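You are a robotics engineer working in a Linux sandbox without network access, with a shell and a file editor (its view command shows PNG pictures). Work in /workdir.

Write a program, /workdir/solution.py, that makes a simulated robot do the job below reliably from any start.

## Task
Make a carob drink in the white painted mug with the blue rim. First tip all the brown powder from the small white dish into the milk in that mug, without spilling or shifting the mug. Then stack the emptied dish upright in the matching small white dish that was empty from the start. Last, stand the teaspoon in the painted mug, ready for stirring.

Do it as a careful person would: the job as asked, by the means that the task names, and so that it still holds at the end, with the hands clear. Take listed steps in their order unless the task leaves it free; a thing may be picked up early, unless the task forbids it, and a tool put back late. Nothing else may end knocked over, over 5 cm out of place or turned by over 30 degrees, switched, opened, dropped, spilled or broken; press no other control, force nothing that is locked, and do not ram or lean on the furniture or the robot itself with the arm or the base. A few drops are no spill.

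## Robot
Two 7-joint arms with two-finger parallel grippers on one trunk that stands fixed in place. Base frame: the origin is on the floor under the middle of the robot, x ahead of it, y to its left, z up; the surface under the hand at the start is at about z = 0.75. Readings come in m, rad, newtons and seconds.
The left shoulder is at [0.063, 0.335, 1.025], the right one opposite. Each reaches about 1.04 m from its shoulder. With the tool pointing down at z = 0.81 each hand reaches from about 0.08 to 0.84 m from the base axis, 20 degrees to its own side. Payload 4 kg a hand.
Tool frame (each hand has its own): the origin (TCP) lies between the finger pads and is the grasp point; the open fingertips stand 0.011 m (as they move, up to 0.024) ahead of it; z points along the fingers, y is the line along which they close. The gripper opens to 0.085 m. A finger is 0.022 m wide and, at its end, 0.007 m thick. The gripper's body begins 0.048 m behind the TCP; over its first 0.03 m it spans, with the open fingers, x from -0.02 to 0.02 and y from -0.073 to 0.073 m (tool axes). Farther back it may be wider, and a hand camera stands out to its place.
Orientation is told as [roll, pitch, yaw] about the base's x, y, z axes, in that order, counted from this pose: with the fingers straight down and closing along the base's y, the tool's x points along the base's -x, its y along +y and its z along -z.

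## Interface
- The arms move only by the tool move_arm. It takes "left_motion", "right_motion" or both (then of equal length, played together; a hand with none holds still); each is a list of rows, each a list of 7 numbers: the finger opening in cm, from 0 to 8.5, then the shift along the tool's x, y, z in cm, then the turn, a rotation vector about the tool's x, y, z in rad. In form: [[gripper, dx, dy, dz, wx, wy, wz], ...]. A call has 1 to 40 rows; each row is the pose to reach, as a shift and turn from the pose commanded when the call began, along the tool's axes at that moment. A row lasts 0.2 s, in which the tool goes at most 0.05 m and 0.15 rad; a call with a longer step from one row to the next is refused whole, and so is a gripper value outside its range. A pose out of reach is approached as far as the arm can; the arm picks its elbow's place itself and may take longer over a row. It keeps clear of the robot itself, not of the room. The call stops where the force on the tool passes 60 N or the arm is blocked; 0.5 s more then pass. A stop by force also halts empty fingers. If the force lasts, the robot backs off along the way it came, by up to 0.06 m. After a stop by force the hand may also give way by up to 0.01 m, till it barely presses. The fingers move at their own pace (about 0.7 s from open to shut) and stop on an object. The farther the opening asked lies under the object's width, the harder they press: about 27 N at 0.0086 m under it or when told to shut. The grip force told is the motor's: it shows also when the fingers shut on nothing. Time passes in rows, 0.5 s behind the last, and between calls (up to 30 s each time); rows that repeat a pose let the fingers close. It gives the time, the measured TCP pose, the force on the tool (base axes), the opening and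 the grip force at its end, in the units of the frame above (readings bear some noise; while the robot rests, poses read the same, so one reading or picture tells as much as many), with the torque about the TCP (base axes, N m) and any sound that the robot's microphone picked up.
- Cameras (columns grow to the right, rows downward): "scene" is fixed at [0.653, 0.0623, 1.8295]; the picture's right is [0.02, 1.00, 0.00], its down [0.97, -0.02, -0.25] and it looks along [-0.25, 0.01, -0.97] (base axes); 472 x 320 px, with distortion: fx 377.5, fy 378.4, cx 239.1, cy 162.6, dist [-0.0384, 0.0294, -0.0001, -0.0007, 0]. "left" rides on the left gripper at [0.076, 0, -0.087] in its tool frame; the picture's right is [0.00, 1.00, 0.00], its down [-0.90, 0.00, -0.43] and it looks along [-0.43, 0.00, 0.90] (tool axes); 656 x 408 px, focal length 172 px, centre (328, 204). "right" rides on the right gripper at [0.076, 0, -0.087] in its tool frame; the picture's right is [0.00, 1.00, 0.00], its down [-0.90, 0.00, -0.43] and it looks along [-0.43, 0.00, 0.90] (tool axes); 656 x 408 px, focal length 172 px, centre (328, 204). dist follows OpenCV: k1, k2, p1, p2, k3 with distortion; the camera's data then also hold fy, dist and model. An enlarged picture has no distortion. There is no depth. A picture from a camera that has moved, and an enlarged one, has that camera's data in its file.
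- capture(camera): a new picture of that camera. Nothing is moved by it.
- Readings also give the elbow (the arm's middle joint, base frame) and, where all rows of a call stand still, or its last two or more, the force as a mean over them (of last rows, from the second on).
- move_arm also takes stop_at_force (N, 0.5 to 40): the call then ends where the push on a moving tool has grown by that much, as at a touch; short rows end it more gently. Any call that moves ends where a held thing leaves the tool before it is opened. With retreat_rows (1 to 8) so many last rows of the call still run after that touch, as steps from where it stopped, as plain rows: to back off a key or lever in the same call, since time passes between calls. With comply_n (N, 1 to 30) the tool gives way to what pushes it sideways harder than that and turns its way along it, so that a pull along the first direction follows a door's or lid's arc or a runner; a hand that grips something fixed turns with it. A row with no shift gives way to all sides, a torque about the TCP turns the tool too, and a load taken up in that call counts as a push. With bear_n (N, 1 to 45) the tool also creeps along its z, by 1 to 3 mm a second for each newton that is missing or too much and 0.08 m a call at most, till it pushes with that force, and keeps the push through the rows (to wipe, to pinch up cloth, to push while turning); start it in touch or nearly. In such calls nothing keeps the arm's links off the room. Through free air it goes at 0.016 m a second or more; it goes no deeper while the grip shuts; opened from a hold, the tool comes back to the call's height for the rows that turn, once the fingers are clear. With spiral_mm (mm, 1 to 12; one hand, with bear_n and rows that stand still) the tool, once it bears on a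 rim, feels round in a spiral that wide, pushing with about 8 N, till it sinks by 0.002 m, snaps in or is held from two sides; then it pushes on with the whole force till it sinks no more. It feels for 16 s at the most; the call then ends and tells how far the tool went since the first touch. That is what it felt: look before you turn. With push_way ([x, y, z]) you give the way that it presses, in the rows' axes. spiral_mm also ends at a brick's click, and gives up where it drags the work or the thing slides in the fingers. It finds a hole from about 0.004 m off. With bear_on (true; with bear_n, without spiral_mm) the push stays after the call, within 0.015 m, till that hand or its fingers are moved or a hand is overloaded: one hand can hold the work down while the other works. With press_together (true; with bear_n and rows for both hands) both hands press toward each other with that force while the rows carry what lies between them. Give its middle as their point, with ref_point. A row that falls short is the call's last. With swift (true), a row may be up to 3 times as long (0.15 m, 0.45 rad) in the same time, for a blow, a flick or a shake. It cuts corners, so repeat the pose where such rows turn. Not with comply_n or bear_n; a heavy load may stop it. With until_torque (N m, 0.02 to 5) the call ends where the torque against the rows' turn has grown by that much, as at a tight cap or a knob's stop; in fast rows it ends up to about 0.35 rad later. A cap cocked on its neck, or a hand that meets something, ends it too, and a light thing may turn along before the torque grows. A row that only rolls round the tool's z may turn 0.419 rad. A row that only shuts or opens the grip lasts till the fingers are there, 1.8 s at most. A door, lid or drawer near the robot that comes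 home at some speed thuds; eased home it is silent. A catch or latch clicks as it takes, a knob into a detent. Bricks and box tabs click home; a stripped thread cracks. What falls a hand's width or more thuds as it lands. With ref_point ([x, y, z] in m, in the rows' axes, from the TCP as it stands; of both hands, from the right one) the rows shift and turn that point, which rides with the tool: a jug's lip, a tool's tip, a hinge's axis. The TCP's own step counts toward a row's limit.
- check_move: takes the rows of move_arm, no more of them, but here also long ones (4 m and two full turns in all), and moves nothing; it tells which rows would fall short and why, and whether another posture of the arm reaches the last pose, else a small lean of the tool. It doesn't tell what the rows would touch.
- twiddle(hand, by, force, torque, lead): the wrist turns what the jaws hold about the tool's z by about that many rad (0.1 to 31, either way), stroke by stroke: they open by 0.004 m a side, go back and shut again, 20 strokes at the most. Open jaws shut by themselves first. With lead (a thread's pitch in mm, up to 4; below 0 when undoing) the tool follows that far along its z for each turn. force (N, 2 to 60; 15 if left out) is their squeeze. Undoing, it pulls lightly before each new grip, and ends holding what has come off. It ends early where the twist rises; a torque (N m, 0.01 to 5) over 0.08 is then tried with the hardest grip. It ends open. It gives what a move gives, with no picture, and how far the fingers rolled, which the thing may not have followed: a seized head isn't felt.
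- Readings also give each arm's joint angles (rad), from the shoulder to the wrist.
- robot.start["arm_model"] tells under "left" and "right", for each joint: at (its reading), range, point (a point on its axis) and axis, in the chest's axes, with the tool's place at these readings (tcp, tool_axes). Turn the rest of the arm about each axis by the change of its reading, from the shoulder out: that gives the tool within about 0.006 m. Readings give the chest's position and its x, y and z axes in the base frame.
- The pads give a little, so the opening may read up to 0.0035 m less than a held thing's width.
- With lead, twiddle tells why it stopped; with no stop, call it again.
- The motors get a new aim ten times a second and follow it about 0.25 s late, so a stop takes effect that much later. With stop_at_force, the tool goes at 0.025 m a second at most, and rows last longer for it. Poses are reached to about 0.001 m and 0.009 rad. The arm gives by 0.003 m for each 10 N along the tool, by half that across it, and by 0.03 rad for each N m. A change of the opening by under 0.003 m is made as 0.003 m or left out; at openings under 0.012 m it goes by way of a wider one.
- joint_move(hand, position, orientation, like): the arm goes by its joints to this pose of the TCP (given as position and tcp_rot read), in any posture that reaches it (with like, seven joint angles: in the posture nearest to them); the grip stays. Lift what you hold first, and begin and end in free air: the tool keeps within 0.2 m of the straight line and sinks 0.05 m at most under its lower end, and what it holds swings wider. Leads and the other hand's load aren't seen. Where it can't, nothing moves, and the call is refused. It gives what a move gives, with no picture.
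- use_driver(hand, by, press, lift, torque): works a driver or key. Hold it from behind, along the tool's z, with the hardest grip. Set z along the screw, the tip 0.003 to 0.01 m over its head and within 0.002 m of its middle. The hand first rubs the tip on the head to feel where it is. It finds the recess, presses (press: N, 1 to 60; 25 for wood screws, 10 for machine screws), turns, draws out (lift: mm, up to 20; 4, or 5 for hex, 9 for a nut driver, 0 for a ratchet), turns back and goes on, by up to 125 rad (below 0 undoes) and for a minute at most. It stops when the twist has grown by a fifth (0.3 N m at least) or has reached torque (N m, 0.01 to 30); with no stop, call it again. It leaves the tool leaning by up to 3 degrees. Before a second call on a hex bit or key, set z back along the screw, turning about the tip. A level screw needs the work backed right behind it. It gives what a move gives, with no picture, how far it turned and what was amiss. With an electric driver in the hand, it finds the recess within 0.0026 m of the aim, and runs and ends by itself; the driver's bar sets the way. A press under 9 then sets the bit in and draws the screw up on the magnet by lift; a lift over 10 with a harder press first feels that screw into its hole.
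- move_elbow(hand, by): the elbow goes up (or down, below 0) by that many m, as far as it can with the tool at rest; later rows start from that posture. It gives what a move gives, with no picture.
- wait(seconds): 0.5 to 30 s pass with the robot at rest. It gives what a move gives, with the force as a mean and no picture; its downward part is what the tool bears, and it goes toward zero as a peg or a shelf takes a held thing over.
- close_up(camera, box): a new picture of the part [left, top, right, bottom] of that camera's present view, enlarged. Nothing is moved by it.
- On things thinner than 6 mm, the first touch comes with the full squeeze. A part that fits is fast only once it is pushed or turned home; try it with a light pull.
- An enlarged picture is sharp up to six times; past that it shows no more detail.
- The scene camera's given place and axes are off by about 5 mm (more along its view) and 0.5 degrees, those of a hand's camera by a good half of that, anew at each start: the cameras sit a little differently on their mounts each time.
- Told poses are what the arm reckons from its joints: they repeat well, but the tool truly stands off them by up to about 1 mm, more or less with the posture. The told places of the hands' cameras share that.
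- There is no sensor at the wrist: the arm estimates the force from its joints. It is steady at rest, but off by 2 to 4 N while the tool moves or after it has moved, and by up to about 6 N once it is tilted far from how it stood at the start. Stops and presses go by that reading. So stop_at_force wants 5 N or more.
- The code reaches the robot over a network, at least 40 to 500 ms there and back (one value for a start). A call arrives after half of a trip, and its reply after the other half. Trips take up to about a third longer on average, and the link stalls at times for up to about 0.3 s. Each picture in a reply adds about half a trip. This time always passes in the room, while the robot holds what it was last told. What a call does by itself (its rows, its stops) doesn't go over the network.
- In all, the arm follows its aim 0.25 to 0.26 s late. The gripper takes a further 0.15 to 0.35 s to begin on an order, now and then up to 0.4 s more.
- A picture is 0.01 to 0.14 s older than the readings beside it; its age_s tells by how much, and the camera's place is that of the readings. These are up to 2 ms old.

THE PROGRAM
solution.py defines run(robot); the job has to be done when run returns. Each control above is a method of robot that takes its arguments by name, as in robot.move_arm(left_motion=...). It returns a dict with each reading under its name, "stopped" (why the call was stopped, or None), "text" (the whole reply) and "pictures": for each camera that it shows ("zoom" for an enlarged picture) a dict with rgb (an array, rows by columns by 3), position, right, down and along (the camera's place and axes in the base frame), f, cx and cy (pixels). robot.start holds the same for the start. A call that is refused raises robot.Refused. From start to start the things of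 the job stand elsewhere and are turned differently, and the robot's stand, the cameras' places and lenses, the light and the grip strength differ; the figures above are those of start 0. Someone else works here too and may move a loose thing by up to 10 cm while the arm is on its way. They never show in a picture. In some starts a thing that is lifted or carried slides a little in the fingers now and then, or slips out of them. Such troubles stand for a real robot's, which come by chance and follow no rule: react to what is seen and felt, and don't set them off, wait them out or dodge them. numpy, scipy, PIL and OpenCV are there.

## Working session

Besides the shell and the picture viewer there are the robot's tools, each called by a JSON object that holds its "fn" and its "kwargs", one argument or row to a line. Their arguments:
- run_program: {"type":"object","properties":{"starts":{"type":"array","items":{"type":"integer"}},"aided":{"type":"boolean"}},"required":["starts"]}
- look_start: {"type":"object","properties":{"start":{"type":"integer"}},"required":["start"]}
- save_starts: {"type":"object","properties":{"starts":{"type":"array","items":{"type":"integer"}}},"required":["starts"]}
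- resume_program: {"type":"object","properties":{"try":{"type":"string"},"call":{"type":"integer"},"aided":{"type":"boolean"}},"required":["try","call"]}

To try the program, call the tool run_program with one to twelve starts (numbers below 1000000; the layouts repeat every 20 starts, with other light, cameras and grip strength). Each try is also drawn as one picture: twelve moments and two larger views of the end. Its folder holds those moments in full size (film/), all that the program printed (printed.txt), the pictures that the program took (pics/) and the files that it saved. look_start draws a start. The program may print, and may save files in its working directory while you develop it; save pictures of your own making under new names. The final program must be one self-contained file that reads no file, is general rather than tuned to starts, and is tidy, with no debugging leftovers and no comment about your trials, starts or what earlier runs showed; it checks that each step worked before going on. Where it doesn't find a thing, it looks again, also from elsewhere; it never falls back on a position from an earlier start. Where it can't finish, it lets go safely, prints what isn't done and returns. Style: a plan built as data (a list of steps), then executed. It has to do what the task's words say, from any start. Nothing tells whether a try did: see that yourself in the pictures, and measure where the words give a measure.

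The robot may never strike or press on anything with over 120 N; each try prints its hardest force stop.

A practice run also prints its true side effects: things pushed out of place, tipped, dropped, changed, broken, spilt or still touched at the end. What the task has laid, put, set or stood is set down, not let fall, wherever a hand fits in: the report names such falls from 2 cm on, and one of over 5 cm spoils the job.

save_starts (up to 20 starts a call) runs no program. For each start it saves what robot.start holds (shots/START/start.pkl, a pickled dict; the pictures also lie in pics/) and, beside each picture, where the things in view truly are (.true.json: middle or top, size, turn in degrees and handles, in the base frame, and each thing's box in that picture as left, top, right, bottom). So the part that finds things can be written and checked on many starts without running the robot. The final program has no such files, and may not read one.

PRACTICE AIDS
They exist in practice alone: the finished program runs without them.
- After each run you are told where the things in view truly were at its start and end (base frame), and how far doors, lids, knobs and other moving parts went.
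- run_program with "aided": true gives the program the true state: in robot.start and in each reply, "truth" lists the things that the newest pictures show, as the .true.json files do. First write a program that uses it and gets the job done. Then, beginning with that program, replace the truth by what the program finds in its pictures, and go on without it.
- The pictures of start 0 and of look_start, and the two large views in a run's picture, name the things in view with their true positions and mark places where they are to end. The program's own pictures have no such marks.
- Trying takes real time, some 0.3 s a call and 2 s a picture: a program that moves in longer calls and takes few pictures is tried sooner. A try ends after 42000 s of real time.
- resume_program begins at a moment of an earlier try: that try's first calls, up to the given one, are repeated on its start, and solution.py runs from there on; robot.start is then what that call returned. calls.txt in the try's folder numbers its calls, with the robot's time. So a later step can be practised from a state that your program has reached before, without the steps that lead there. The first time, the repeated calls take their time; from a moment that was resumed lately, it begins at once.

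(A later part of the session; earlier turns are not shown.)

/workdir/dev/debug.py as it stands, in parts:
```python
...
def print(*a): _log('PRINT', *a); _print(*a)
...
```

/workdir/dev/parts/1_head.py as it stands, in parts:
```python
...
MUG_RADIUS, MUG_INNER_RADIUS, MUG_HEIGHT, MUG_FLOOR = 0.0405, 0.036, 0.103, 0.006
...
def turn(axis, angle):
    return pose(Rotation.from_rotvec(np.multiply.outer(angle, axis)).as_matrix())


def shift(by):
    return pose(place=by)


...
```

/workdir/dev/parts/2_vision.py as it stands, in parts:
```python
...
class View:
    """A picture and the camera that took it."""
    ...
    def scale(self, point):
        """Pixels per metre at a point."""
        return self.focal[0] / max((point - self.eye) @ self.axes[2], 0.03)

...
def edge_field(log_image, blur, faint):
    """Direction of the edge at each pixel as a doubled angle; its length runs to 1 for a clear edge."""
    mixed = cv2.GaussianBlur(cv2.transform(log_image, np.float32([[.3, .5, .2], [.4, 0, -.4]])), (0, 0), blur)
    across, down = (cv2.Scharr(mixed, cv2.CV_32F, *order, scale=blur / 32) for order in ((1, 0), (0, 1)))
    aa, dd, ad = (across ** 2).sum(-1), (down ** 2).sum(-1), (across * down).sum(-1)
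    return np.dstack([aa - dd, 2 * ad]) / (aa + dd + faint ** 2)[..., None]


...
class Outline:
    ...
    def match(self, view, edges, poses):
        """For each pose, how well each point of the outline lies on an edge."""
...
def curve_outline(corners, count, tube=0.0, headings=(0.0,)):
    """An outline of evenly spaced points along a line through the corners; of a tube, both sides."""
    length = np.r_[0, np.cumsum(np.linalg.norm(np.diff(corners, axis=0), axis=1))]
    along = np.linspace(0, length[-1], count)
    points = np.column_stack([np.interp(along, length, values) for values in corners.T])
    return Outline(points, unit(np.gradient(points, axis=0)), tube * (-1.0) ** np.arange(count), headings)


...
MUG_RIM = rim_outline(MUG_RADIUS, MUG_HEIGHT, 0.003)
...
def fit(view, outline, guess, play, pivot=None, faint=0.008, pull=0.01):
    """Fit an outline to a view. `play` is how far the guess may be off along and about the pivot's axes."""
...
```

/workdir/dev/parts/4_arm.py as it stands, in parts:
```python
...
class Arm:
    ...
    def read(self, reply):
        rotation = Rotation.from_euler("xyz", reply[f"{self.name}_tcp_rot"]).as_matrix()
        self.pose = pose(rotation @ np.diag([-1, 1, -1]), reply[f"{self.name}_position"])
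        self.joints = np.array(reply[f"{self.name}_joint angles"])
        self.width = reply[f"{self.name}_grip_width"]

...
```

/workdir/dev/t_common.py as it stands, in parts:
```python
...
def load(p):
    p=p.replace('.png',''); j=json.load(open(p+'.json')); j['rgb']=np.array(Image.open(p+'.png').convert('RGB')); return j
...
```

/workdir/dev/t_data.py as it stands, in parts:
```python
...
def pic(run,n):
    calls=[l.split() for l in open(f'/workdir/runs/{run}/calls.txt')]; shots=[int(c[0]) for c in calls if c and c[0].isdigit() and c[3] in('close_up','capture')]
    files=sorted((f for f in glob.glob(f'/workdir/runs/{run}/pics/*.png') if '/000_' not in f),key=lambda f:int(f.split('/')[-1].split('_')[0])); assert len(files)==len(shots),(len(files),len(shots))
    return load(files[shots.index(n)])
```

```bash
cd /workdir && cat dev/parts/6_* dev/parts/7_*
```

```text
# ---------------------------------------------------------------------------- keeping track

class Job:
    """The robot's arms and cameras, and what they have found out about the table."""

    def __init__(self, robot):
        self.robot = robot
        self.arms = [Arm(robot, "left"), Arm(robot, "right")]
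        self.cameras = [arm.camera for arm in self.arms] + [Camera(robot, "scene")]
        self.things = make_things()
        self.mug, self.spare, self.dish, self.spoon = self.things
        self.poured = False
        self.clutter = np.full((1, 1, 1), np.inf)  # how far each cell of space is from anything else
        self.room = np.zeros((1, 1))  # how much bare table lies round each cell of the work area

    def other(self, arm):
        return self.arms[arm is self.arms[0]]

    def holder(self, thing):
        return next((arm for arm in self.arms if arm.held is thing), None)

    def missing(self):
        return [thing for thing in self.things if thing.lost]

    def look(self, camera, box=None, showing=None, as_far_as=None):
        """A view in which the arms and what they hold, other than `showing`, are marked as in the way."""
        view = camera.take(box)
        depth = np.inf if as_far_as is None else math.dist(view.eye, as_far_as)
        for arm in self.arms:
            if arm is camera.arm:
                for corners in gripper_hulls(arm.width):
                    view.hide_hull(apply(arm.pose, corners))
            else:
                view.hide_spheres(*arm.spheres(), depth)
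            if arm.held not in (None, showing):
                view.hide_spheres(apply(arm.held.pose, arm.held.spheres[:, :3]), arm.held.spheres[:, 3], depth)
        return view

    def look_at(self, camera, thing, place, margin=0.035):
        points = apply(place, thing.outline.points)
        return self.look(camera, camera.frame(points, margin), thing, points.mean(0))

    def examine(self, camera, thing, guess, play):
        """The thing's pose if a close-up shows it near the guess, else None."""
        view = self.look_at(camera, thing, guess)
        found, outline = max(((fit(view, outline, guess, play), outline) for outline in thing.outlines),
                             key=lambda pair: pair[0].score)
        if not (thing.matches(found) and thing.looks_right(view, found.pose)):
            return None
        thing.outline = outline
        return found.pose

    def find(self, thing, views):
        """Look for a thing; for the spoon also in the mug. It stays lost if it is not to be seen."""
        standing = Fit(np.eye(4), 0.0, 0.0)
        if thing is self.spoon and self.poured and not self.mug.lost:
            close_ups = [self.look_at(camera, self.mug, self.mug.pose, margin=0.04) for camera in self.cameras]
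            standing = handle_over_rim(close_ups, self.mug.pose)
        if standing.score < 0.5:
            self.find_on_table(thing, views)
        if thing.lost and standing.score > 0.36:
            thing.pose, thing.lost = standing.pose, False

    def find_on_table(self, thing, views):
        """Search the views for a thing, and confirm it in a close-up."""
        thing.outline = thing.outlines[0]
        guesses = candidates(list(views.values()), thing.outline, *WORK_AREA, count=8)
        taken = [other.pose for other in self.things if not (other.lost or self.holder(other))]
        likely = []
        for guess in guesses:
            if all(math.dist(guess[:2, 3], other[:2, 3]) > 0.04 for other in taken):
                fits = {camera: fit(view, thing.outline, guess, thing.play(0.005)) for camera, view in views.items()}
                witnesses = [(found.score + thing.looks_right(views[camera], found.pose), camera, found.pose)
                             for camera, found in fits.items() if found.seen > 0.5 and thing.matches(found, 0.85)]
                if len(witnesses) > 1:
                    likely.append(sorted(witnesses, key=lambda witness: -witness[0])[:2])
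        for witnesses in sorted(likely, key=lambda pair: -pair[0][0] - pair[1][0]):
            for _, camera, guess in sorted(witnesses, key=lambda witness: witness[1].arm is None):
                place = self.examine(camera, thing, guess, thing.play(0.004))
                if place is not None:
                    thing.pose = turned_to_handle(views.values(), place) if thing is self.mug else place
                    thing.lost = False
                    return

    def map_clutter(self, views):
        (heights, table), cells = height_map(views), grid(*WORK_AREA, MAP_CELL, TABLE_Z)
        for thing in self.things:
            for x, radius, _ in thing.posts:
                under = np.linalg.norm((cells - (thing.pose @ [x, 0, 0, 1])[:3])[..., :2], axis=-1) < radius + 0.018
                heights[under] = 0
        heights = ndimage.grey_opening(heights, 3)
        self.clutter = ndimage.distance_transform_edt(np.arange(0, 0.4, MAP_CELL) >= heights[..., None]) * MAP_CELL
        self.room = ndimage.distance_transform_edt(table & (heights == 0)) * MAP_CELL

    def confirm(self, arm, thing):
        """Pin a thing down with the hand's camera. It is a setback if the thing has been moved."""
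        place = self.examine(arm.camera, thing, thing.pose, thing.play(0.006))
        if place is None or apart(place, thing.pose)[0] > 0.025:
            raise Moved(thing)
        thing.pose = place

    def sight_dish(self, guess):
        """The dish's pose as a free hand's camera shows it, which sees its tilt well. None if none does."""
        play, rim = [0.004, 0.004, 0.003, 0.08, 0.08, 0], guess @ shift(DISH_HEIGHT * Z)
        fits = [fit(self.look_at(arm.camera, self.dish, guess, margin=0.02), DISH_RIM, guess, play, rim, pull=0.004)
                for arm in self.arms if not arm.held]
        fits = [found for found in fits if found.seen > 0.5 and self.dish.matches(found, 0.7)]
        return max(fits, key=lambda found: found.score * found.seen).pose if fits else None

    def check_hold(self, arm, tilted_like=None):
        """Measure how the held thing sits in the fingers, in which it may have slid. False if it isn't seen."""
        thing, play = arm.held, np.array(arm.held.play_in_hand)
        guess, grip = thing.pose, (arm.pose @ [0, 0, 0.017, 1])[:3]
        if tilted_like is not None:
            guess = pinned(turn(np.cross(guess[:3, 2], tilted_like[:3, 2]), 1.0), grip, grip) @ guess
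            play[3:] /= 8
        view = self.look_at(arm.camera, thing, guess, margin=0.02)
        near, far = (fit(view, thing.outline, guess, slack * play, pose(guess[:3, :3], grip), pull=0.012)
                     for slack in (1, 4))
        found = far if far.score > max(near.score + 0.15, 0.7) else near
        if thing.matches(found):
            thing.pose, arm.hold = found.pose, np.linalg.inv(arm.pose) @ found.pose
        return thing.matches(found, 0.65)


# ---------------------------------------------------------------------------- the motions

FINGERS_DOWN = turn(X, pi)  # with the hand's camera toward +x
BEARINGS = np.radians(np.arange(0, 360, 15))
HEIGHTS = (LOW_HEIGHT, CARRY_HEIGHT)
# Where the left hand overlooks the table from (the right one opposite): x, y, z, degrees inward, of lean.
LOOKOUTS = [(0.38, 0.42, 1.10, 30, 48), (0.58, 0.38, 1.10, 72, 50), (0.44, 0.22, 1.14, 5, 36)]


def lookout_pose(arm, lookout):
    x, y, z, inward, lean = lookout
    return (shift([x, arm.side * y, z]) @ turn(Z, -arm.side * radians(inward))
            @ turn(Y, -radians(lean)) @ FINGERS_DOWN)


def going(goal):
    """To one pose, or a little over it."""
    return Motion(lambda _, higher: [raised(goal, higher)], ([0, 0.05],), lambda higher: 40 * higher)


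def pinch(place, lean, roll=0.0, facing=0.0):
    """The hold of a hand that has the lowest corner of its fingertips at this place on a thing."""
    orientation = turn(X, roll) @ turn(Y, -lean) @ turn(Z, facing) @ FINGERS_DOWN
    corner = (-np.sign(orientation[2, 0].round(6)) * FINGER_HALF_WIDTH, 0, FINGER_TIP)
    return np.linalg.inv(pinned(orientation, corner, place))


def dish_holds():
    """Pinches of the dish's wall by a hand that leans along the rim, so that it need not tip far."""
    height = 0.0105
    radius = DISH_RADIUS - (DISH_HEIGHT - height) * math.tan(DISH_FLARE) - 0.0031
    return [(abs(lean - 45) / 12, pinch((0, side * radius, height), radians(lean), -side * DISH_FLARE))
            for lean in (32, 45, 57) for side in (1, -1)]


def handle_holds():
    """Pinches of the spoon where its handle rises off the table, yet will stand clear of the milk."""
    return [(abs(lean - 0.5) * 3, pinch((-0.030 - 2 * FINGER_HALF_WIDTH * math.cos(lean), 0, 0), lean, 0, facing))
            for lean in np.radians([1, 10, 22, 38, 55]) for facing in (0, pi)]


def neck_holds():
    """Pinches of the spoon's middle from many directions, for where its handle can't be had."""
    return [(abs(lean) * 2 + abs(roll) * 10, pinch((-0.016, 0, 0.01 * abs(roll)), lean, roll, facing))
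            for lean in np.radians([-50, -25, 0, 25, 50]) for roll in np.radians([-18, 0, 18])
            for facing in (0, pi)]


def fetching(thing, resting_on=None):
    """From where the fingers hide none of the thing, to just over it, down, and up again."""
    def path(hold, bearing, height):
        grasp = np.linalg.inv(hold)
        pivot = np.zeros(3) if thing.is_round() else (grasp @ [0, 0, FINGER_TIP, 1])[:3]
        aside = -0.09 if thing.is_round() else -pivot[0] - 0.045 * grasp[0, 0] - 0.13 * grasp[0, 2]
        down = [thing.pose @ pinned(turn(Z, bearing), pivot, pivot) @ shift(by) @ grasp
                for by in ((aside, 0, 0.11), (0, 0, 0.028), (0, 0, 0))]
        return [*down, raised(down[-1], height)]
    if thing.is_round():
        return Motion(path, (BEARINGS, HEIGHTS), lambda _, height: 20 * height, target=resting_on)
    # Jaws that shut a little askew on a handle square it up.
    return Motion(path, (np.radians([-8, 0, 8]), HEIGHTS), lambda bearing, height: 25 * abs(bearing) + 20 * height)


def laying(thing, room):
    """Over an open place on the table within easy reach, and down to just short of it."""
    cells = np.argwhere(room[::5, ::5] > 0.08) * 5
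    spots = WORK_AREA[0] + cells * MAP_CELL
    dislikes = (8 * np.linalg.norm(spots - thing.pose[:2, 3], axis=1) - 20 * np.minimum(room[tuple(cells.T)], 0.15)
                + 30 * abs(np.linalg.norm(spots, axis=1) - EASY_REACH))
    if not len(spots):
        raise Setback("there is no open place on the table")
    places = shift(np.column_stack([spots, np.full(len(spots), TABLE_Z)]))

    def path(hold, spot, bearing, height):
        grasp = places[np.int_(spot)] @ turn(Z, bearing) @ np.linalg.inv(hold)
        return [raised(grasp, height), raised(grasp, 0.012)]

    def dislike(spot, bearing, height):
        return dislikes[np.int_(spot)] + 3 * abs(np.cos(bearing)) + 20 * height
    return Motion(path, (np.argsort(dislikes)[:8], BEARINGS[::3], HEIGHTS), dislike, thing)


@partial(np.vectorize, signature="()->(4,4)")
@cache
def tipped_dish(tilt):
    """The dish tipped toward +x, with its lip as low over the middle of the mug's rim as is safe."""
    dish, gap = pinned(turn(Y, tilt), (DISH_RADIUS - 0.003, 0, DISH_HEIGHT), (-0.008, 0, 0)), 0.008
    wall = np.linspace(circle(DISH_FOOT_RADIUS, 0, 90), circle(DISH_RADIUS, DISH_HEIGHT, 90), 9)
    wall = apply(dish, np.vstack(wall))
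    inside = np.maximum(MUG_INNER_RADIUS - np.hypot(wall[:, 0], wall[:, 1]), 0)
    near = inside < gap
    return raised(dish, MUG_HEIGHT + (np.sqrt(gap ** 2 - inside[near] ** 2) - wall[near, 2]).max(initial=0))


def grip_side(hold):
    """Whether the fingers are on the +y or the -y side of the dish."""
    return np.sign(np.linalg.inv(hold)[1, 3])


def pouring_pose(mug, hold, bearing, lip, tilt):
    """`bearing` is the way that the powder runs, `lip` how far round the rim from the fingers' way it leaves."""
    dish = shift(mug.pose[:3, 3]) @ turn(Z, bearing) @ tipped_dish(tilt) @ turn(Z, grip_side(hold) * lip)
    return dish @ np.linalg.inv(hold)


def pouring(dish, mug):
    """Over the mug, if possible by a low way to its side, tipping as far as the arm comfortably can, and back."""
    beside = mug.pose[:3, 3] + 0.14 * unit((dish.pose - mug.pose)[:3, 3] * [1, 1, 0])

    def path(hold, bearing, lip, farthest, height):
        level, *tipped = [pouring_pose(mug, hold, bearing, lip, share * farthest) for share in np.linspace(0, 1, 5)]
        near, over = pose((level @ hold)[..., :3, :3], beside) @ np.linalg.inv(hold), raised(level, 0.02)
        way_up = [np.where(np.less(height, MUG_HEIGHT)[..., None, None], raised(near, up), over) for up in HEIGHTS]
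        return [*way_up, over, *tipped, *tipped[-2::-1], over]

    def dislike(_, lip, farthest, height):
        return abs(lip - radians(45)) + 100 * (radians(150) - farthest) ** 2 + 20 * height
    choices = (BEARINGS, np.radians([15, 35, 55, 80]), np.radians([122, 136, 148]), HEIGHTS)
    return Motion(path, choices, dislike, dish, mug)


def stacking(dish, spare):
    """Down beside the lower dish, where the hand's camera sees past the upper one, then in like a hinge.

    The far edge of the upper dish dips in first and draws the lower dish along until they are in line.
    """
    def path(hold, bearing, aside):
        side = grip_side(hold)
        hinge = np.array([0, -side * DISH_MOUTH_RADIUS, DISH_HEIGHT - NESTED_HEIGHT])
        away = np.multiply.outer(-0.062 * np.cos(aside), X) + np.multiply.outer(-0.05 * side * np.sin(aside), Y)
        peeks = [shift(1.8 * away + CARRY_HEIGHT * Z), shift(away + 0.11 * Z), shift(away + 0.042 * Z)]
        dips = [pinned(turn(X, side * radians(tilt)), hinge, hinge + (0, -side * beyond, NESTED_HEIGHT + up))
                for tilt, beyond, up in ((20, -0.012, 0.018), (20, -0.012, -0.002), (20, 0.003, -0.002),
                                         (10, 0.005, 0), (0, 0.006, 0.002), (0, 0.006, 0.11))]
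        return [shift(spare.pose[:3, 3]) @ turn(Z, bearing) @ each @ np.linalg.inv(hold) for each in peeks + dips]
    return Motion(path, (BEARINGS, np.radians([0, 35, 80])), lambda _, aside: 2 * abs(aside - radians(35)),
                  dish, spare)


def standing(spoon, mug):
    """Beside the mug, with the mug in view; the spoon swings upright, goes across and in; the hand leaves."""
    def path(hold, bearing, side, height):
        def tool(slope, ahead, up):
            held = pinned(turn(Y, slope), spoon.tip(), (ahead, 0, up))
            return shift(mug.pose[:3, 3]) @ turn(Z, bearing) @ held @ grasp
        grasp, aside = np.linalg.inv(hold), shift(np.multiply.outer(side, Y))
        level = tool(0, 0.112 - 0.05 * grasp[0, 0] - 0.07 * grasp[0, 2], CARRY_HEIGHT + 0.01) @ aside
        above, deep = tool(SPOON_SLOPE, 0.004, MUG_HEIGHT + 0.022), tool(SPOON_SLOPE, 0.016, MUG_FLOOR + 0.012)
        back = deep @ shift(-0.045 * Z)
        return [raised(level, height - CARRY_HEIGHT), level, above @ aside, above, deep, back, raised(back, 0.08)]
    return Motion(path, (BEARINGS, (0.12, -0.12), HEIGHTS), lambda bearing, side, height: 20 * height, spoon, mug)
```

```bash
cd /workdir && cat dev/parts/8_*; cat dev/debug.py; cat dev/t_mug.py; cat dev/t_data.py
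```

```text
# ---------------------------------------------------------------------------- the steps

def is_parked(arm, lookout=LOOKOUTS[0]):
    return max(apart(arm.pose, lookout_pose(arm, lookout))) < 0.06


def park(job, lookout=LOOKOUTS[0]):
    """Take the empty hands up and away from the things."""
    for arm in job.arms:
        if not (arm.held or is_parked(arm, lookout)):
            arm.rise_clear()
            try:
                begin(job, [arm], None, [(0, np.eye(4))], [going(lookout_pose(arm, lookout))])
            except NoWay:
                arm.swing_to(lookout_pose(arm, lookout))


def overview(job, lookout):
    park(job, lookout)
    for arm in job.arms:
        arm.camera.calibrate()
    return {camera: job.look(camera, OVERVIEW if camera.arm and not camera.arm.held else None)
            for camera in job.cameras}


def search(job):
    """Find the things that are lost, from other lookouts if need be. Gives the last views."""
    for lookout in LOOKOUTS:
        views = overview(job, lookout)
        for thing in job.missing():
            job.find(thing, views)
        if not job.missing():
            park(job)
            return views
    raise NoWay(f"the {job.missing()[0].name} is not to be seen")


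def survey(job):
    """Find the things of the job, and map what else stands on the table."""
    sideways = overview(job, LOOKOUTS[1])
    job.map_clutter([*search(job).values(), *(sideways[arm.camera] for arm in job.arms)])


def pick_up(job, thing, holds, *later):
    """Grip and lift a thing with the hand and the hold that suit the later motions best."""
    motion = fetching(thing, resting_on=job.spare if thing.pose[2, 3] > TABLE_Z + 0.005 else None)
    arm, hold, choice = begin(job, job.arms, thing, holds, [motion, *later])
    job.confirm(arm, thing)
    arm.follow([motion.path(hold, *choice)[1]], CARRYING)
    job.confirm(arm, thing)
    grasp, lifted = motion.path(hold, *choice)[2:]
    if thing is job.spoon:
        arm.follow([raised(grasp, 0.008)], GENTLE)
        if not arm.touch_down(0.018):
            raise Moved(thing)
        arm.follow([raised(arm.pose, 0.0003)])
    elif arm.follow([grasp], GENTLE, stop_at_force=10):
        raise Moved(thing)
    arm.set_fingers(0)
    if not EMPTY_GRIP < arm.width < WIDEST_GRIP:
        arm.let_go()
        raise Moved(thing, "was missed by the fingers")
    arm.held, arm.hold = thing, hold
    arm.follow([lifted], CARRYING)
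    return arm


def put_down(job, arm):
    """Set what the hand holds on an open part of the table."""
    thing, motion = arm.held, laying(arm.held, job.room)
    choice = carry(job, arm, motion)
    if not arm.follow(motion.path(arm.hold, *choice)[1:], GENTLE, stop_at_force=8) and not arm.touch_down(0.025):
        raise Setback(f"the {thing.name} did not meet the table")
    arm.let_go()
    thing.lost = True
    arm.rise_clear()


def motions_of_dish(job):
    last = stacking(job.dish, job.spare)
    return [last] if job.poured else [pouring(job.dish, job.mug), replace(last, optional=True)]


def take_dish(job):
    arm = pick_up(job, job.dish, dish_holds(), *motions_of_dish(job))
    if not job.check_hold(arm):
        raise NoWay("the dish is not held as meant")


def powder_left(job, arm):
    """The area of powder that the hand's camera sees in the dish that it holds."""
    view, cell = job.look_at(arm.camera, job.dish, job.dish.pose, margin=0.005), 0.0005
    mouth = grid([-DISH_RADIUS] * 2, [DISH_RADIUS] * 2, cell, DISH_HEIGHT)
    inside = np.hypot(mouth[..., 0], mouth[..., 1]) < DISH_MOUTH_RADIUS - 0.002
    mouth = apply(job.dish.pose, mouth)
    colour = view.sample(view.redness(job.mug.pose[:3, 3]), mouth)[inside & (view.sample(view.clear, mouth) > 0.99)]
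    return (colour > np.percentile(colour, 30) + BROWN).sum() * cell ** 2


def pour(job):
    arm = job.holder(job.dish)
    motions = motions_of_dish(job)
    bearing, lip, farthest, _ = choice = carry(job, arm, *motions)
    arm.follow(motions[0].path(arm.hold, *choice)[1:3], CARRYING)

    def tip_to(tilt, pace):
        now = tilt_of(job.dish.pose)
        tilts = np.linspace(now, tilt, 2 + int(abs(tilt - now) / (0.95 * pace[1])))[1:]
        arm.follow([pouring_pose(job.mug, arm.hold, bearing, lip, each) for each in tilts], pace)

    try:
        for tilt in np.radians([40, 62]):
            job.check_hold(arm)
            tip_to(tilt, GENTLE)
            job.confirm(arm, job.mug)
        for _ in range(4):
            tip_to(farthest, POURING)
            job.robot.wait(seconds=1)
            left = powder_left(job, arm)
            if left < SPECK:
                break
            tip_to(farthest - radians(25), CARRYING)
        job.poured = left < 15 * SPECK
    finally:
        if arm.held:
            tip_to(0, CARRYING)
    job.dish.looks_right = white_rim
    arm.rise_clear()


def stack(job):
    arm, motion = job.holder(job.dish), stacking(job.dish, job.spare)
    job.check_hold(arm, job.sight_dish(job.dish.pose))
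    choice = carry(job, arm, motion)
    job.confirm(arm, job.spare)
    arm.follow(motion.path(arm.hold, *choice)[1:3], CARRYING)
    job.check_hold(arm, job.sight_dish(job.dish.pose))
    job.confirm(arm, job.spare)
    over, dipped, *drawn, out = motion.path(arm.hold, *choice)[3:]
    arm.follow([over], CARRYING)
    if arm.follow([dipped], GENTLE, stop_at_force=8):
        raise Setback("the dish met the other one's rim")
    arm.follow(drawn, EASING, stop_at_force=8)
    arm.let_go()
    job.spare.pose = shift([*job.dish.pose[:2, 3], TABLE_Z])
    arm.follow([out], GENTLE)
    for lookout in LOOKOUTS:
        park(job, lookout)
        seen = job.sight_dish(raised(job.spare.pose, NESTED_HEIGHT))
        if seen is not None:
            job.dish.pose = seen
            return
    raise Moved(job.dish, "did not stay on the other one")


def is_stacked(job):
    if job.dish.lost or job.holder(job.dish):
        return False
    nested = raised(job.spare.pose, NESTED_HEIGHT)
    return apart(job.dish.pose, nested)[0] < 0.012 and tilt_of(job.dish.pose) < radians(6)


def take_spoon(job):
    try:
        pick_up(job, job.spoon, handle_holds(), standing(job.spoon, job.mug))
    except NoWay:
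        put_down(job, pick_up(job, job.spoon, neck_holds(), laying(job.spoon, job.room)))
        search(job)
        pick_up(job, job.spoon, handle_holds(), standing(job.spoon, job.mug))


def stand_spoon(job):
    arm, motion = job.holder(job.spoon), standing(job.spoon, job.mug)
    choice = carry(job, arm, motion)
    arm.follow([motion.path(arm.hold, *choice)[1]], CARRYING)
    job.confirm(arm, job.mug)
    if arm.width > ON_EDGE:
        job.check_hold(arm)
    upright, above, deep, back, clear = motion.path(arm.hold, *choice)[2:]
    arm.follow([upright, above], CARRYING)
    if arm.follow([deep], GENTLE, stop_at_force=8):
        arm.follow([above], GENTLE)
        raise Setback("the teaspoon met something on its way into the mug")
    fingertips = apply(arm.pose, np.array([(side * FINGER_HALF_WIDTH, 0, FINGER_TIP) for side in (1, -1)]))
    arm.touch_down(np.clip(fingertips[:, 2].min() - (TABLE_Z + MUG_HEIGHT - DRY_DEPTH), 0.001, 0.02))
    arm.let_go()
    job.spoon.lost = True
    arm.follow([back, clear], GENTLE)
    search(job)


def spoon_stands(job):
    return not (job.spoon.lost or job.holder(job.spoon)) and job.spoon.pose[2, 3] > TABLE_Z + MUG_HEIGHT / 2


@dataclass
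class Step:
    what: str
    action: Callable
    done: Callable  # the check that it has worked
    needs: "Step" = None  # an earlier step that has to be repeated if it has come undone


TAKE_DISH = Step("pick up the dish of powder", take_dish, lambda job: job.holder(job.dish))
TAKE_SPOON = Step("pick up the teaspoon", take_spoon, lambda job: job.holder(job.spoon))
CLEAR_HANDS = Step("take the hands clear", park, lambda job: all(map(is_parked, job.arms)))
PLAN = [
    Step("find the mug, the dishes and the teaspoon", survey, lambda job: job.room.any() and not job.missing()),
    TAKE_DISH,
    Step("tip the powder into the mug", pour, lambda job: job.poured, needs=TAKE_DISH),
    Step("stack the emptied dish in the other one", stack, is_stacked, needs=TAKE_DISH),
    CLEAR_HANDS,
    TAKE_SPOON,
    Step("stand the teaspoon in the mug", stand_spoon, spoon_stands, needs=TAKE_SPOON),
    CLEAR_HANDS,
]


def recover(job, setback):
    """Get clear and find what is lost. Where there was no way, start afresh with empty hands."""
    for arm in job.arms:
        arm.rise_clear()
    if isinstance(setback, NoWay):
        withdraw(job)
        survey(job)
    elif job.missing():
        search(job)


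def withdraw(job):
    for arm in job.arms:
        if arm.held:
            arm.rise_clear()
            put_down(job, arm)
    park(job)


def carry_out(job, step):
    """Work at a step till its check holds. False if it never does."""
    setback, patience = None, PATIENCE
    while patience > 0:
        try:
            if setback:
                recover(job, setback)
            for each in filter(None, (step.needs, step)):
                if not (step.done(job) or each.done(job)):
                    each.action(job)
            if step.done(job):
                return True
            raise Setback("it has not worked")
        except (Setback, job.robot.Refused) as error:
            setback, patience = error, patience - getattr(error, "weight", NoWay.weight)
            print(f"{step.what}: {error}")
    return False


def run(robot):
    job = Job(robot)
    for number, step in enumerate(PLAN):
        if not carry_out(job, step):
            carry_out(job, replace(CLEAR_HANDS, action=withdraw))
            print("Not done: " + "; ".join(each.what for each in PLAN[number:] if not each.done(job)))
            return


# ======================= dev-only instrumentation
import time as _time, traceback as _tb
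np.set_printoptions(precision=3, suppress=True, linewidth=200)
_L = []; _S = {'truth': [], 't': 0, 'tiles': [], 'fit': None}
def _log(*a): _L.append(f"{_S['t']:6.1f} " + ' '.join(str(x) for x in a))
class _Spy:
    def __init__(s, r): s._r = r; s.start = r.start; s.Refused = r.Refused; s.n = 0
    def __getattr__(s, k):
        f = getattr(s._r, k)
        def g(**kw):
            r = f(**kw); s.n += 1; _S['n'] = s.n; _S['r'] = r
            _S['truth'] = r.get('truth', _S['truth']); _S['t'] = r.get('time_s', _S['t'])
            if k == 'check_move' and 'fall short' in r['text']: _log('CHECK', r['text'][:140].replace('\n', ' '))
            if k == 'move_arm':
                ex = [l for l in r['text'].split('\n') if not l.startswith(('left_', 'right_', 'time_s', 'chest', 'left joints', 'right joints'))]
                h = 'left' if 'left_motion' in kw else 'right'
                if ex: _log(f'#{s.n}', 'EXTRA', ' '.join(ex)[:110], r[h + '_position'], 'F', r[h + '_force'], 'w', r[h + '_grip_width'])
            return r
        return g
def _err(thing, P):
    nm = {'painted mug': 'painted mug', 'teaspoon': 'teaspoon'}.get(thing.name, 'small dish'); out = []
    for t in _S['truth']:
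        if t['name'] != nm: continue
        c = np.array(t['centre'], float); y = radians(t['yaw'])
        if nm == 'painted mug': c -= 0.0185 * np.array([math.cos(y), math.sin(y), 0])
        e = (P @ [0, 0, {'painted mug': .051, 'teaspoon': .007}.get(nm, .013), 1])[:3] - c
        out.append((np.linalg.norm(e), f"err {(e*1000).round(1)} tilt {math.degrees(math.acos(min(1,P[2,2]))):.1f}/{t['tilt']}"))
    return min(out)[1] if out else f"at {P[:3,3]} tilt {math.degrees(math.acos(min(1,P[2,2]))):.1f}"
_fit0 = fit
def fit(view, outline, *a, **k):
    f = _fit0(view, outline, *a, **k); old = _S['prev'] = _S['fit']; _S['alt'] = ''
    ix = lambda o: [i for i, e in enumerate(SPOON_EDGES) if e is o]
    _S['alt'] = ix(outline) or ''
    if old and old[0] is view and old[1] is not outline and ix(outline) and old[2].score >= f.score: _S['alt'] = ix(old[1]); return f
    _S['fit'] = (view, outline, f); _S['args'] = (a, k); return f
_D = []
def _keep(kind, thing, arm):
    v, o, f = _S['fit']; d = dict(v.__dict__); d['log'] = np.clip(np.exp(v.log) - 16, 0, 255).round().astype(np.uint8); d['clear'] = np.packbits(v.clear > .5)
    if _S['truth']: _D.append(dict(kind=kind, name=thing.name, view=d, args=_S['args'], truth=_S['truth'], n=_S['n'], pose=f.pose, tool=arm and arm.pose, hold=arm and arm.hold))
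def _tile(label, view=None):
    v, o, f = _S['fit']; im = np.clip(np.exp((view or v).log) - 16, 0, 255).astype(np.uint8)
    im[(view or v).clear < .5, 2] = 140
    if view is None:
        for u in v.project(apply(f.pose, o.points)): cv2.circle(im, tuple(int(x) for x in np.clip(u, -99, 9999).round()), 1, (255, 0, 0), -1)
    im = cv2.resize(im, (328, 204), interpolation=cv2.INTER_AREA); cv2.putText(im, f"#{_S['n']} {label}", (2, 12), 0, .42, (0, 160, 0), 1, cv2.LINE_AA); _S['tiles'].append(im)
_ex0 = Job.examine
def _ex(s, camera, thing, guess, play):
    P = _ex0(s, camera, thing, guess, play); f = _S['fit'][2]; _keep('see', thing, camera.arm)
    _log(f"#{_S['n']} see {thing.name} by {camera.name}: {'ok' if P is not None else 'NO'} {f.score:.2f}/{f.seen:.2f} d={apart(f.pose,guess)[0]*1000:.1f}", _S['alt'], _err(thing, f.pose)); _tile(f'{thing.name} {f.score:.2f}/{f.seen:.2f}'); return P
Job.examine = _ex
_ch0 = Job.check_hold
def _ch(s, arm, *a):
    h = arm.hold; t = arm.held
    try: return _ch0(s, arm, *a)
    finally:
        far = _S['fit'][2]
        if t.pose is not far.pose: _S['fit'] = _S['prev']
        _keep('hold', t, arm); f = _S['fit'][2]; d, w = difference(h, np.linalg.inv(arm.pose) @ f.pose)
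        _log(f"#{_S['n']} hold {f.score:.2f}/{f.seen:.2f} (far {far.score:.2f}) w={arm.width} d={(d*1000).round(1)} r={np.degrees(w).round(1)}", _err(t, f.pose)); _tile(f'hold {f.score:.2f}/{f.seen:.2f}')
Job.check_hold = _ch
_sd0 = Job.sight_dish
def _sd(s, guess):
    P = _sd0(s, guess); f = _S['fit'][2]; _keep('sight', s.dish, None)
    _log(f"#{_S['n']} sight {f.score:.2f}/{f.seen:.2f}", 'NO' if P is None else _err(s.dish, P)); _tile(f'sight {f.score:.2f}/{f.seen:.2f}'); return P
Job.sight_dish = _sd
_hr0 = handle_over_rim
def handle_over_rim(views, mug):
    f = _hr0(views, mug); _log(f"#{_S['n']} handle {f.score:.2f}"); _tile(f'handle {f.score:.2f}', views[1]); return f
_cf0 = Arm.can_follow; _br0 = best_routes; _b0 = begin
def best_routes(*a):
    t = _time.process_time(); R = _br0(*a); _S['cpu'] = _time.process_time() - t
    for r in R: _S['route'] = r; yield r
def begin(job, arms, thing, holds, motions):
    out = _b0(job, arms, thing, holds, motions); r = _S['route']
    _log(f"#{_S['n']} ROUTE", thing and thing.name, r.arm.name, f'hold{[i for i,h in enumerate(holds) if h[1] is r.hold][0]} cost {r.cost:.1f}', *[np.degrees(c).round().astype(int) for c, _ in r.legs], f"{_S['cpu']:.0f}s q", r.arm.joints.round(2)); return out
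_lk0 = Job.look
def _lk(s, *a, **k): _S['view'] = _lk0(s, *a, **k); return _S['view']
Job.look = _lk
def _watch(name, label):
    f0 = globals().get(name)
    def f(*a, **k):
        v = f0(*a, **k); _log(f"#{_S['n']}", name, label(v)); _tile(f'{name} {label(v)}', _S['view']); return v
    if f0: globals()[name] = f
_watch('powder_left', lambda v: f'{v*1e6:.1f}mm2')
_mc0 = Job.map_clutter
def _pack(v):
    d = dict(v.__dict__); d['log'] = np.clip(np.exp(v.log) - 16, 0, 255).round().astype(np.uint8); d['clear'] = np.packbits(v.clear > .5); return d
def _mc(s, views):
    import pickle; _mc0(s, views)
    st = {k: v for k, v in {**s.robot.start, **_S['r']}.items() if k != 'pictures'}; st['pictures'] = s.robot.start['pictures']
    pickle.dump(dict(views=[_pack(v) for v in views], start=st, poses=[t.pose for t in s.things], truth=_S['truth']), open(f"state{_S['n']}.pkl", 'wb'))
    _log('MAP calibrated', [a.camera.correction is not None for a in s.arms])
Job.map_clutter = _mc
_print = print
def print(*a): _log('PRINT', *a); _print(*a)
_run0 = run
def run(robot):
    try: _run0(_Spy(robot))
    except Exception: _print(_tb.format_exc()[-900:])
    finally:
        open('log.txt', 'w').write('\n'.join(_L) + '\n'); T = _S['tiles'][-40:]
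        if _D: import pickle; pickle.dump(_D, open('fits.pkl', 'wb'))
        if T:
            T += [np.zeros_like(T[0])] * (-len(T) % 5)
            cv2.imwrite('looks.png', np.vstack([np.hstack(T[i:i+5]) for i in range(0, len(T), 5)])[..., ::-1])
exec(open('/workdir/dev/t_data.py').read())
for s in (70,72,75,77,62,35,79):
    E=list(entries(f'021_start{s}','mug')); o=[]
    for i in list(range(0,len(E),3))[-4:]:
        f=handle_over_rim([e['v'] for e in E[i:i+3]],E[i]['pose']); t=[t for t in E[i+2]['truth'] if t['name']=='teaspoon']
        o.append(f"{'IN' if t and t[0]['centre'][2]>.8 else 'no'} {f.score:.2f}")
    print(s,o,f.pose[:3,3])
exec(open('/workdir/dev/t_common.py').read())
def entries(pattern,kind=None,name=None):
    for f in sorted(glob.glob(f'/workdir/runs/{pattern}/fits.pkl')):
        for e in pickle.load(open(f,'rb')):
            if kind not in (None,e['kind']) or (name and name not in e['name']): continue
            v=View.__new__(View); v.__dict__.update(e['view']); e['rgb']=v.log; v.log=np.log(v.log.astype(np.float32)+16)
            v.clear=np.unpackbits(v.clear)[:v.log.shape[0]*v.log.shape[1]].reshape(v.log.shape[:2]).astype(np.float32)
            e['v']=v; e['run']=f.split('/')[-2]; yield e
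def true_of(e,P):
    nm={'painted mug':'painted mug','teaspoon':'teaspoon'}.get(e['name'],'small dish'); c=(P@[0,0,{'painted mug':.051,'teaspoon':.007}.get(nm,.013),1])[:3]
    t=min((t for t in e['truth'] if t['name']==nm),key=lambda t:np.linalg.norm(c-t['centre'])); return (c-t['centre'])*1000,t
def overlay(e,outline,P,col=(255,0,0),im=None):
    im=e['rgb'].copy() if im is None else im
    for u in e['v'].project(apply(P,outline.points)): cv2.circle(im,tuple(int(x) for x in np.clip(u,-99,9999).round()),1,col,-1)
    return im
def sheet(T,cols,out,w=None):
    T=[cv2.resize(t,(w or 656,int((w or 656)*408/656)),interpolation=cv2.INTER_AREA) for t in T]; T+=[T[0]*0]*(-len(T)%cols)
    Image.fromarray(np.vstack([np.hstack(T[i:i+cols]) for i in range(0,len(T),cols)])).save(out)
def unpack(d):
    v=View.__new__(View); v.__dict__.update(d); v.rgb=v.log; v.log=np.log(v.log.astype(np.float32)+16)
    v.clear=np.unpackbits(v.clear)[:v.log.shape[0]*v.log.shape[1]].reshape(v.log.shape[:2]).astype(np.float32); return v
class _F: pass
def state(run):
    d=pickle.load(open(sorted(glob.glob(f'/workdir/runs/{run}/state*.pkl'),key=lambda f:(len(f),f))[0],'rb')); r=_F(); r.start=d['start']; job=Job(r)
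    for t,p in zip(job.things,d['poses']): t.pose,t.lost=p,False
    for a in job.arms:
        a.pose=lookout_pose(a,LOOKOUTS[0]); q=np.array([EASY_POSTURE])
        for _ in range(40): q=a.chain.advance(q,a.pose[None])[0]
        a.joints=q[0]
    job.views=[unpack(v) for v in d['views']]; job.map_clutter(job.views); return job
def draw(job,k=2):
    H=(job.clutter==0).sum(2)*MAP_CELL
    im=cv2.applyColorMap((np.clip(H/0.2,0,1)*255).astype(np.uint8),cv2.COLORMAP_TURBO)[...,::-1].copy(); im[H==0]=255; im[(job.room==0)&(H==0)]=200
    im=cv2.resize(im,None,fx=k,fy=k,interpolation=cv2.INTER_NEAREST); im[-1]=0; im[:,-1]=0; return im
def describe(R,holds):
    if not R: return 'NONE'
    r=R[0]; return f'{r.arm.name} hold{[i for i,h in enumerate(holds) if h[1] is r.hold][0]} cost {r.cost:.1f} '+' '.join(str(np.degrees(c).round().astype(int)) for c,_ in r.legs)
def explain(job,r,thing,motions):
    S=Surroundings(job,r.arm,thing); q=r.arm.joints[None]; cur=r.arm.pose
    for (c,P),m in zip(r.legs,motions):
        sp=m.load.spheres if m.load else np.zeros((0,4)); rad=np.r_[sp[:,3],ARM_RADII]; out=[]
        for k,p in enumerate(P):
            worst=(9,); st=0
            for s in np.linspace(0,1,15)[1:]:
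                T=between(cur,p,s)[None]; q,jp=r.arm.chain.advance(q,T); q,jp=r.arm.chain.advance(q,T); st=max(st,r.arm.chain.strain(q)[0])
                C=np.hstack([apply(T@r.hold,sp[:,:3]),arm_spheres(T,jp)]); g=S.gaps(C,rad,len(sp)+2 if k>=LEAD else 0,m.target)[0]; i=(g/(0.012+.5*rad)).argmin()
                if g[i]<worst[0]: worst=(g[i],i-len(sp),C[0,i].round(2))
            cur=p; out.append(f'{k}:st{st:.1f}'+(f' g{worst[0]*1000:.0f} s{worst[1]}@{worst[2]}' if worst[0]<.02 else ''))
        print('   ',' | '.join(out))
def pic(run,n):
    calls=[l.split() for l in open(f'/workdir/runs/{run}/calls.txt')]; shots=[int(c[0]) for c in calls if c and c[0].isdigit() and c[3] in('close_up','capture')]
    files=sorted((f for f in glob.glob(f'/workdir/runs/{run}/pics/*.png') if '/000_' not in f),key=lambda f:int(f.split('/')[-1].split('_')[0])); assert len(files)==len(shots),(len(files),len(shots))
    return load(files[shots.index(n)])
```

```bash
cd /workdir && grep -h "handle \|powder_left" runs/02[23]_*/log.txt | wc -l; for r in runs/022_* runs/023_*; do echo -n "$r: "; grep "handle \|powder_left" $r/log.txt | awk '{printf "%s %s %s | ", $2,substr($3,1,4),$4}'; echo; done; cat dev/t_common.py
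```

```text
65
runs/022_start83: #40 powd 0.0mm2 | #88 hand 0.67 | 
runs/022_start84: #40 powd 0.0mm2 | #101 hand 0.15 | #123 hand 0.14 | #138 hand 0.15 | #159 hand 0.15 | #179 hand 0.13 | #207 hand 0.14 | #236 hand 0.50 | 
runs/022_start87: #41 powd 0.0mm2 | #82 hand 0.15 | #111 hand 0.64 | 
runs/022_start90: #54 powd 0.0mm2 | #98 hand 0.16 | #120 hand 0.18 | #153 hand 0.43 | 
runs/022_start91: #40 powd 0.0mm2 | #88 hand 0.58 | 
runs/022_start95: #40 powd 0.0mm2 | #104 hand 0.70 | 
runs/022_start98: #40 powd 0.0mm2 | #88 hand 0.57 | 
runs/022_start99: #40 powd 0.0mm2 | #87 hand 0.50 | 
runs/023_start100: #41 powd 21.2mm2 | #45 powd 18.8mm2 | #49 powd 19.5mm2 | #53 powd 11.2mm2 | #88 hand 0.07 | #108 hand 0.10 | #128 hand 0.15 | #148 hand 0.09 | #177 hand 0.64 | 
runs/023_start101: #41 powd 0.0mm2 | #89 hand 0.59 | 
runs/023_start102: #41 powd 0.0mm2 | #89 hand 0.63 | 
runs/023_start103: #41 powd 0.0mm2 | #82 hand 0.18 | #108 hand 0.21 | #138 hand 0.20 | #158 hand 0.19 | #186 hand 0.65 | 
runs/023_start104: #41 powd 0.0mm2 | #80 hand 0.19 | #102 hand 0.19 | #130 hand 0.40 | 
runs/023_start105: #41 powd 10.0mm2 | #45 powd 2.5mm2 | #49 powd 1.2mm2 | #90 hand 0.07 | #119 hand 0.67 | 
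runs/023_start106: #41 powd 0.0mm2 | #80 hand 0.10 | #105 hand 0.10 | #134 hand 0.58 | 
runs/023_start107: #41 powd 0.0mm2 | #88 hand 0.61 | 
runs/023_start108: #41 powd 0.0mm2 | #75 hand 0.16 | #104 hand 0.45 | #140 hand 0.54 | 
runs/023_start109: #41 powd 0.0mm2 | #89 hand 0.52 | 
import glob,pickle,sys,time
for f in sorted(glob.glob('/workdir/dev/parts/*.py')): exec(compile(open(f).read(),f,'exec'))
from PIL import Image
np.set_printoptions(precision=4,suppress=True,linewidth=200)
def surveys(sel=None):
    fs=sorted(glob.glob('/workdir/runs/01[12]_start*/survey.pkl'),key=lambda f:int(f.split('start')[1].split('/')[0]))
    for f in fs:
        s=int(f.split('start')[1].split('/')[0])
        if sel is None or s in sel: yield s,pickle.load(open(f,'rb'))
def truths(T):
    d=[t for t in T if t['name']=='small dish']; o={}
    P=lambda t: shift([*t['centre'][:2],0.75])@turn(Z,radians(t['yaw']))
    o['powder'],o['spare']=P(d[0]),P(d[1])
    o['mug']=P([t for t in T if t['name']=='painted mug'][0])@shift([-0.0185,0,0]); o['spoon']=P([t for t in T if t['name']=='teaspoon'][0])
    return o
def tool_of(v):
    R=v.axes.T@CAMERA_AXES; R=Rotation.from_matrix(R).as_matrix()
    return pose(R,v.eye-R@CAMERA_PLACE)
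def mount_of(pic):
    v=View(pic); T=tool_of(v); C=T@shift(CAMERA_PLACE)
    f=fit(v,PAD_EDGES,C,[.0025,.0025,.003,.003,.003,.003],faint=0.03,pull=0.002)
    return np.linalg.inv(T)@f.pose@shift(-CAMERA_PLACE),f.score   # where the tool seems to be, in the told tool frame
def corrected(pic,M):
    v=View(pic); T=tool_of(v); return v.moved(T@np.linalg.inv(M)@np.linalg.inv(T))
import json
def load(p):
    p=p.replace('.png',''); j=json.load(open(p+'.json')); j['rgb']=np.array(Image.open(p+'.png').convert('RGB')); return j
def unroll(v,rgb,P,z=0.0245,r0=.030,r1=.050):
    r,a=np.meshgrid(np.arange(r1,r0,-.0001),np.arange(0,2*pi,2*pi/720),indexing='ij')
    return v.sample(rgb,apply(P,np.stack([r*np.cos(a),r*np.sin(a),0*r+z],-1).reshape(-1,3)).reshape(*r.shape,3)).copy()
```

```bash
cd /workdir && cat > dev/t_mug2.py <<'EOF'
exec(open('/workdir/dev/t_data.py').read())
def scores(views, mug):
    bearing, lean, skew = np.radians(list(itertools.product(range(0, 360, 2), (22, 30, 38), range(-20, 21, 10)))).T
    leaning = (turn(Z, bearing) @ shift((MUG_INNER_RADIUS - 0.001, 0, MUG_HEIGHT))
               @ turn(Z, skew) @ turn(Y, pi / 2 + lean) @ shift(0.04 * X))
    handles = [curve_outline(np.array([-0.066 * X, -0.025 * X]), 24, half) for half in (0.001, 0.0025, 0.004)]
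    out=[]
    for view in views:
        rim = fit(view, MUG_RIM, mug, [0.005, 0.005, 0, 0, 0, 0]).pose
        edges = edge_field(view.log, 0.0007 * view.scale(rim[:3, 3]), 0.02) * view.clear[..., None]
        out.append(np.max([handle.match(view, edges, rim @ leaning).mean(1) for handle in handles], axis=0))
    return np.array(out)
D=[]
for r in sorted(glob.glob('/workdir/runs/02[23]_*/log.txt')):
    run=r.split('/')[-2]; ns=[int(l.split()[1][1:]) for l in open(r) if ' handle ' in l]
    mug=pickle.load(open(sorted(glob.glob(f'/workdir/runs/{run}/state*.pkl'))[0],'rb'))['poses'][0]
    for n in ns:
        S=scores([View(pic(run,k)) for k in (n-2,n-1,n)],mug); D.append((run,n,n==ns[-1] or (run,n)==('023_start108',104),S))
pickle.dump(D,open('/tmp/mug.pkl','wb'))
EOF
python3 dev/t_mug2.py && cat > /tmp/a.py <<'EOF'
import pickle,numpy as np
from scipy import ndimage
D=pickle.load(open('/tmp/mug.pkl','rb'))
def wide(S,k): return ndimage.maximum_filter(S.reshape(3,180,3,5),(1,k,1,1),mode='wrap').reshape(3,-1)
for name,f in dict(mean=lambda S:S.mean(0).max(),best2=lambda S:np.sort(S,0)[1:].mean(0).max(),med=lambda S:np.sort(S,0)[1].max(),
   wmean=lambda S:wide(S,3).mean(0).max(),wbest2=lambda S:np.sort(wide(S,3),0)[1:].mean(0).max(),w5mean=lambda S:wide(S,5).mean(0).max()).items():
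    print(name,np.sort([f(d[3]) for d in D if d[2]])[:6].round(2),np.sort([f(d[3]) for d in D if not d[2]])[-6:].round(2))
EOF
python3 /tmp/a.py
```

```text
mean [0.43 0.44 0.45 0.48 0.48 0.48] [0.18 0.18 0.19 0.19 0.2  0.21]
best2 [0.54 0.56 0.57 0.57 0.62 0.63] [0.34 0.34 0.35 0.36 0.37 0.39]
med [0.46 0.49 0.5  0.51 0.53 0.54] [0.28 0.28 0.28 0.29 0.29 0.3 ]
wmean [0.47 0.48 0.48 0.51 0.51 0.53] [0.19 0.19 0.2  0.2  0.21 0.25]
wbest2 [0.56 0.58 0.6  0.62 0.64 0.66] [0.35 0.35 0.37 0.39 0.39 0.4 ]
w5mean [0.48 0.49 0.5  0.52 0.53 0.53] [0.2  0.21 0.21 0.21 0.23 0.26]
```

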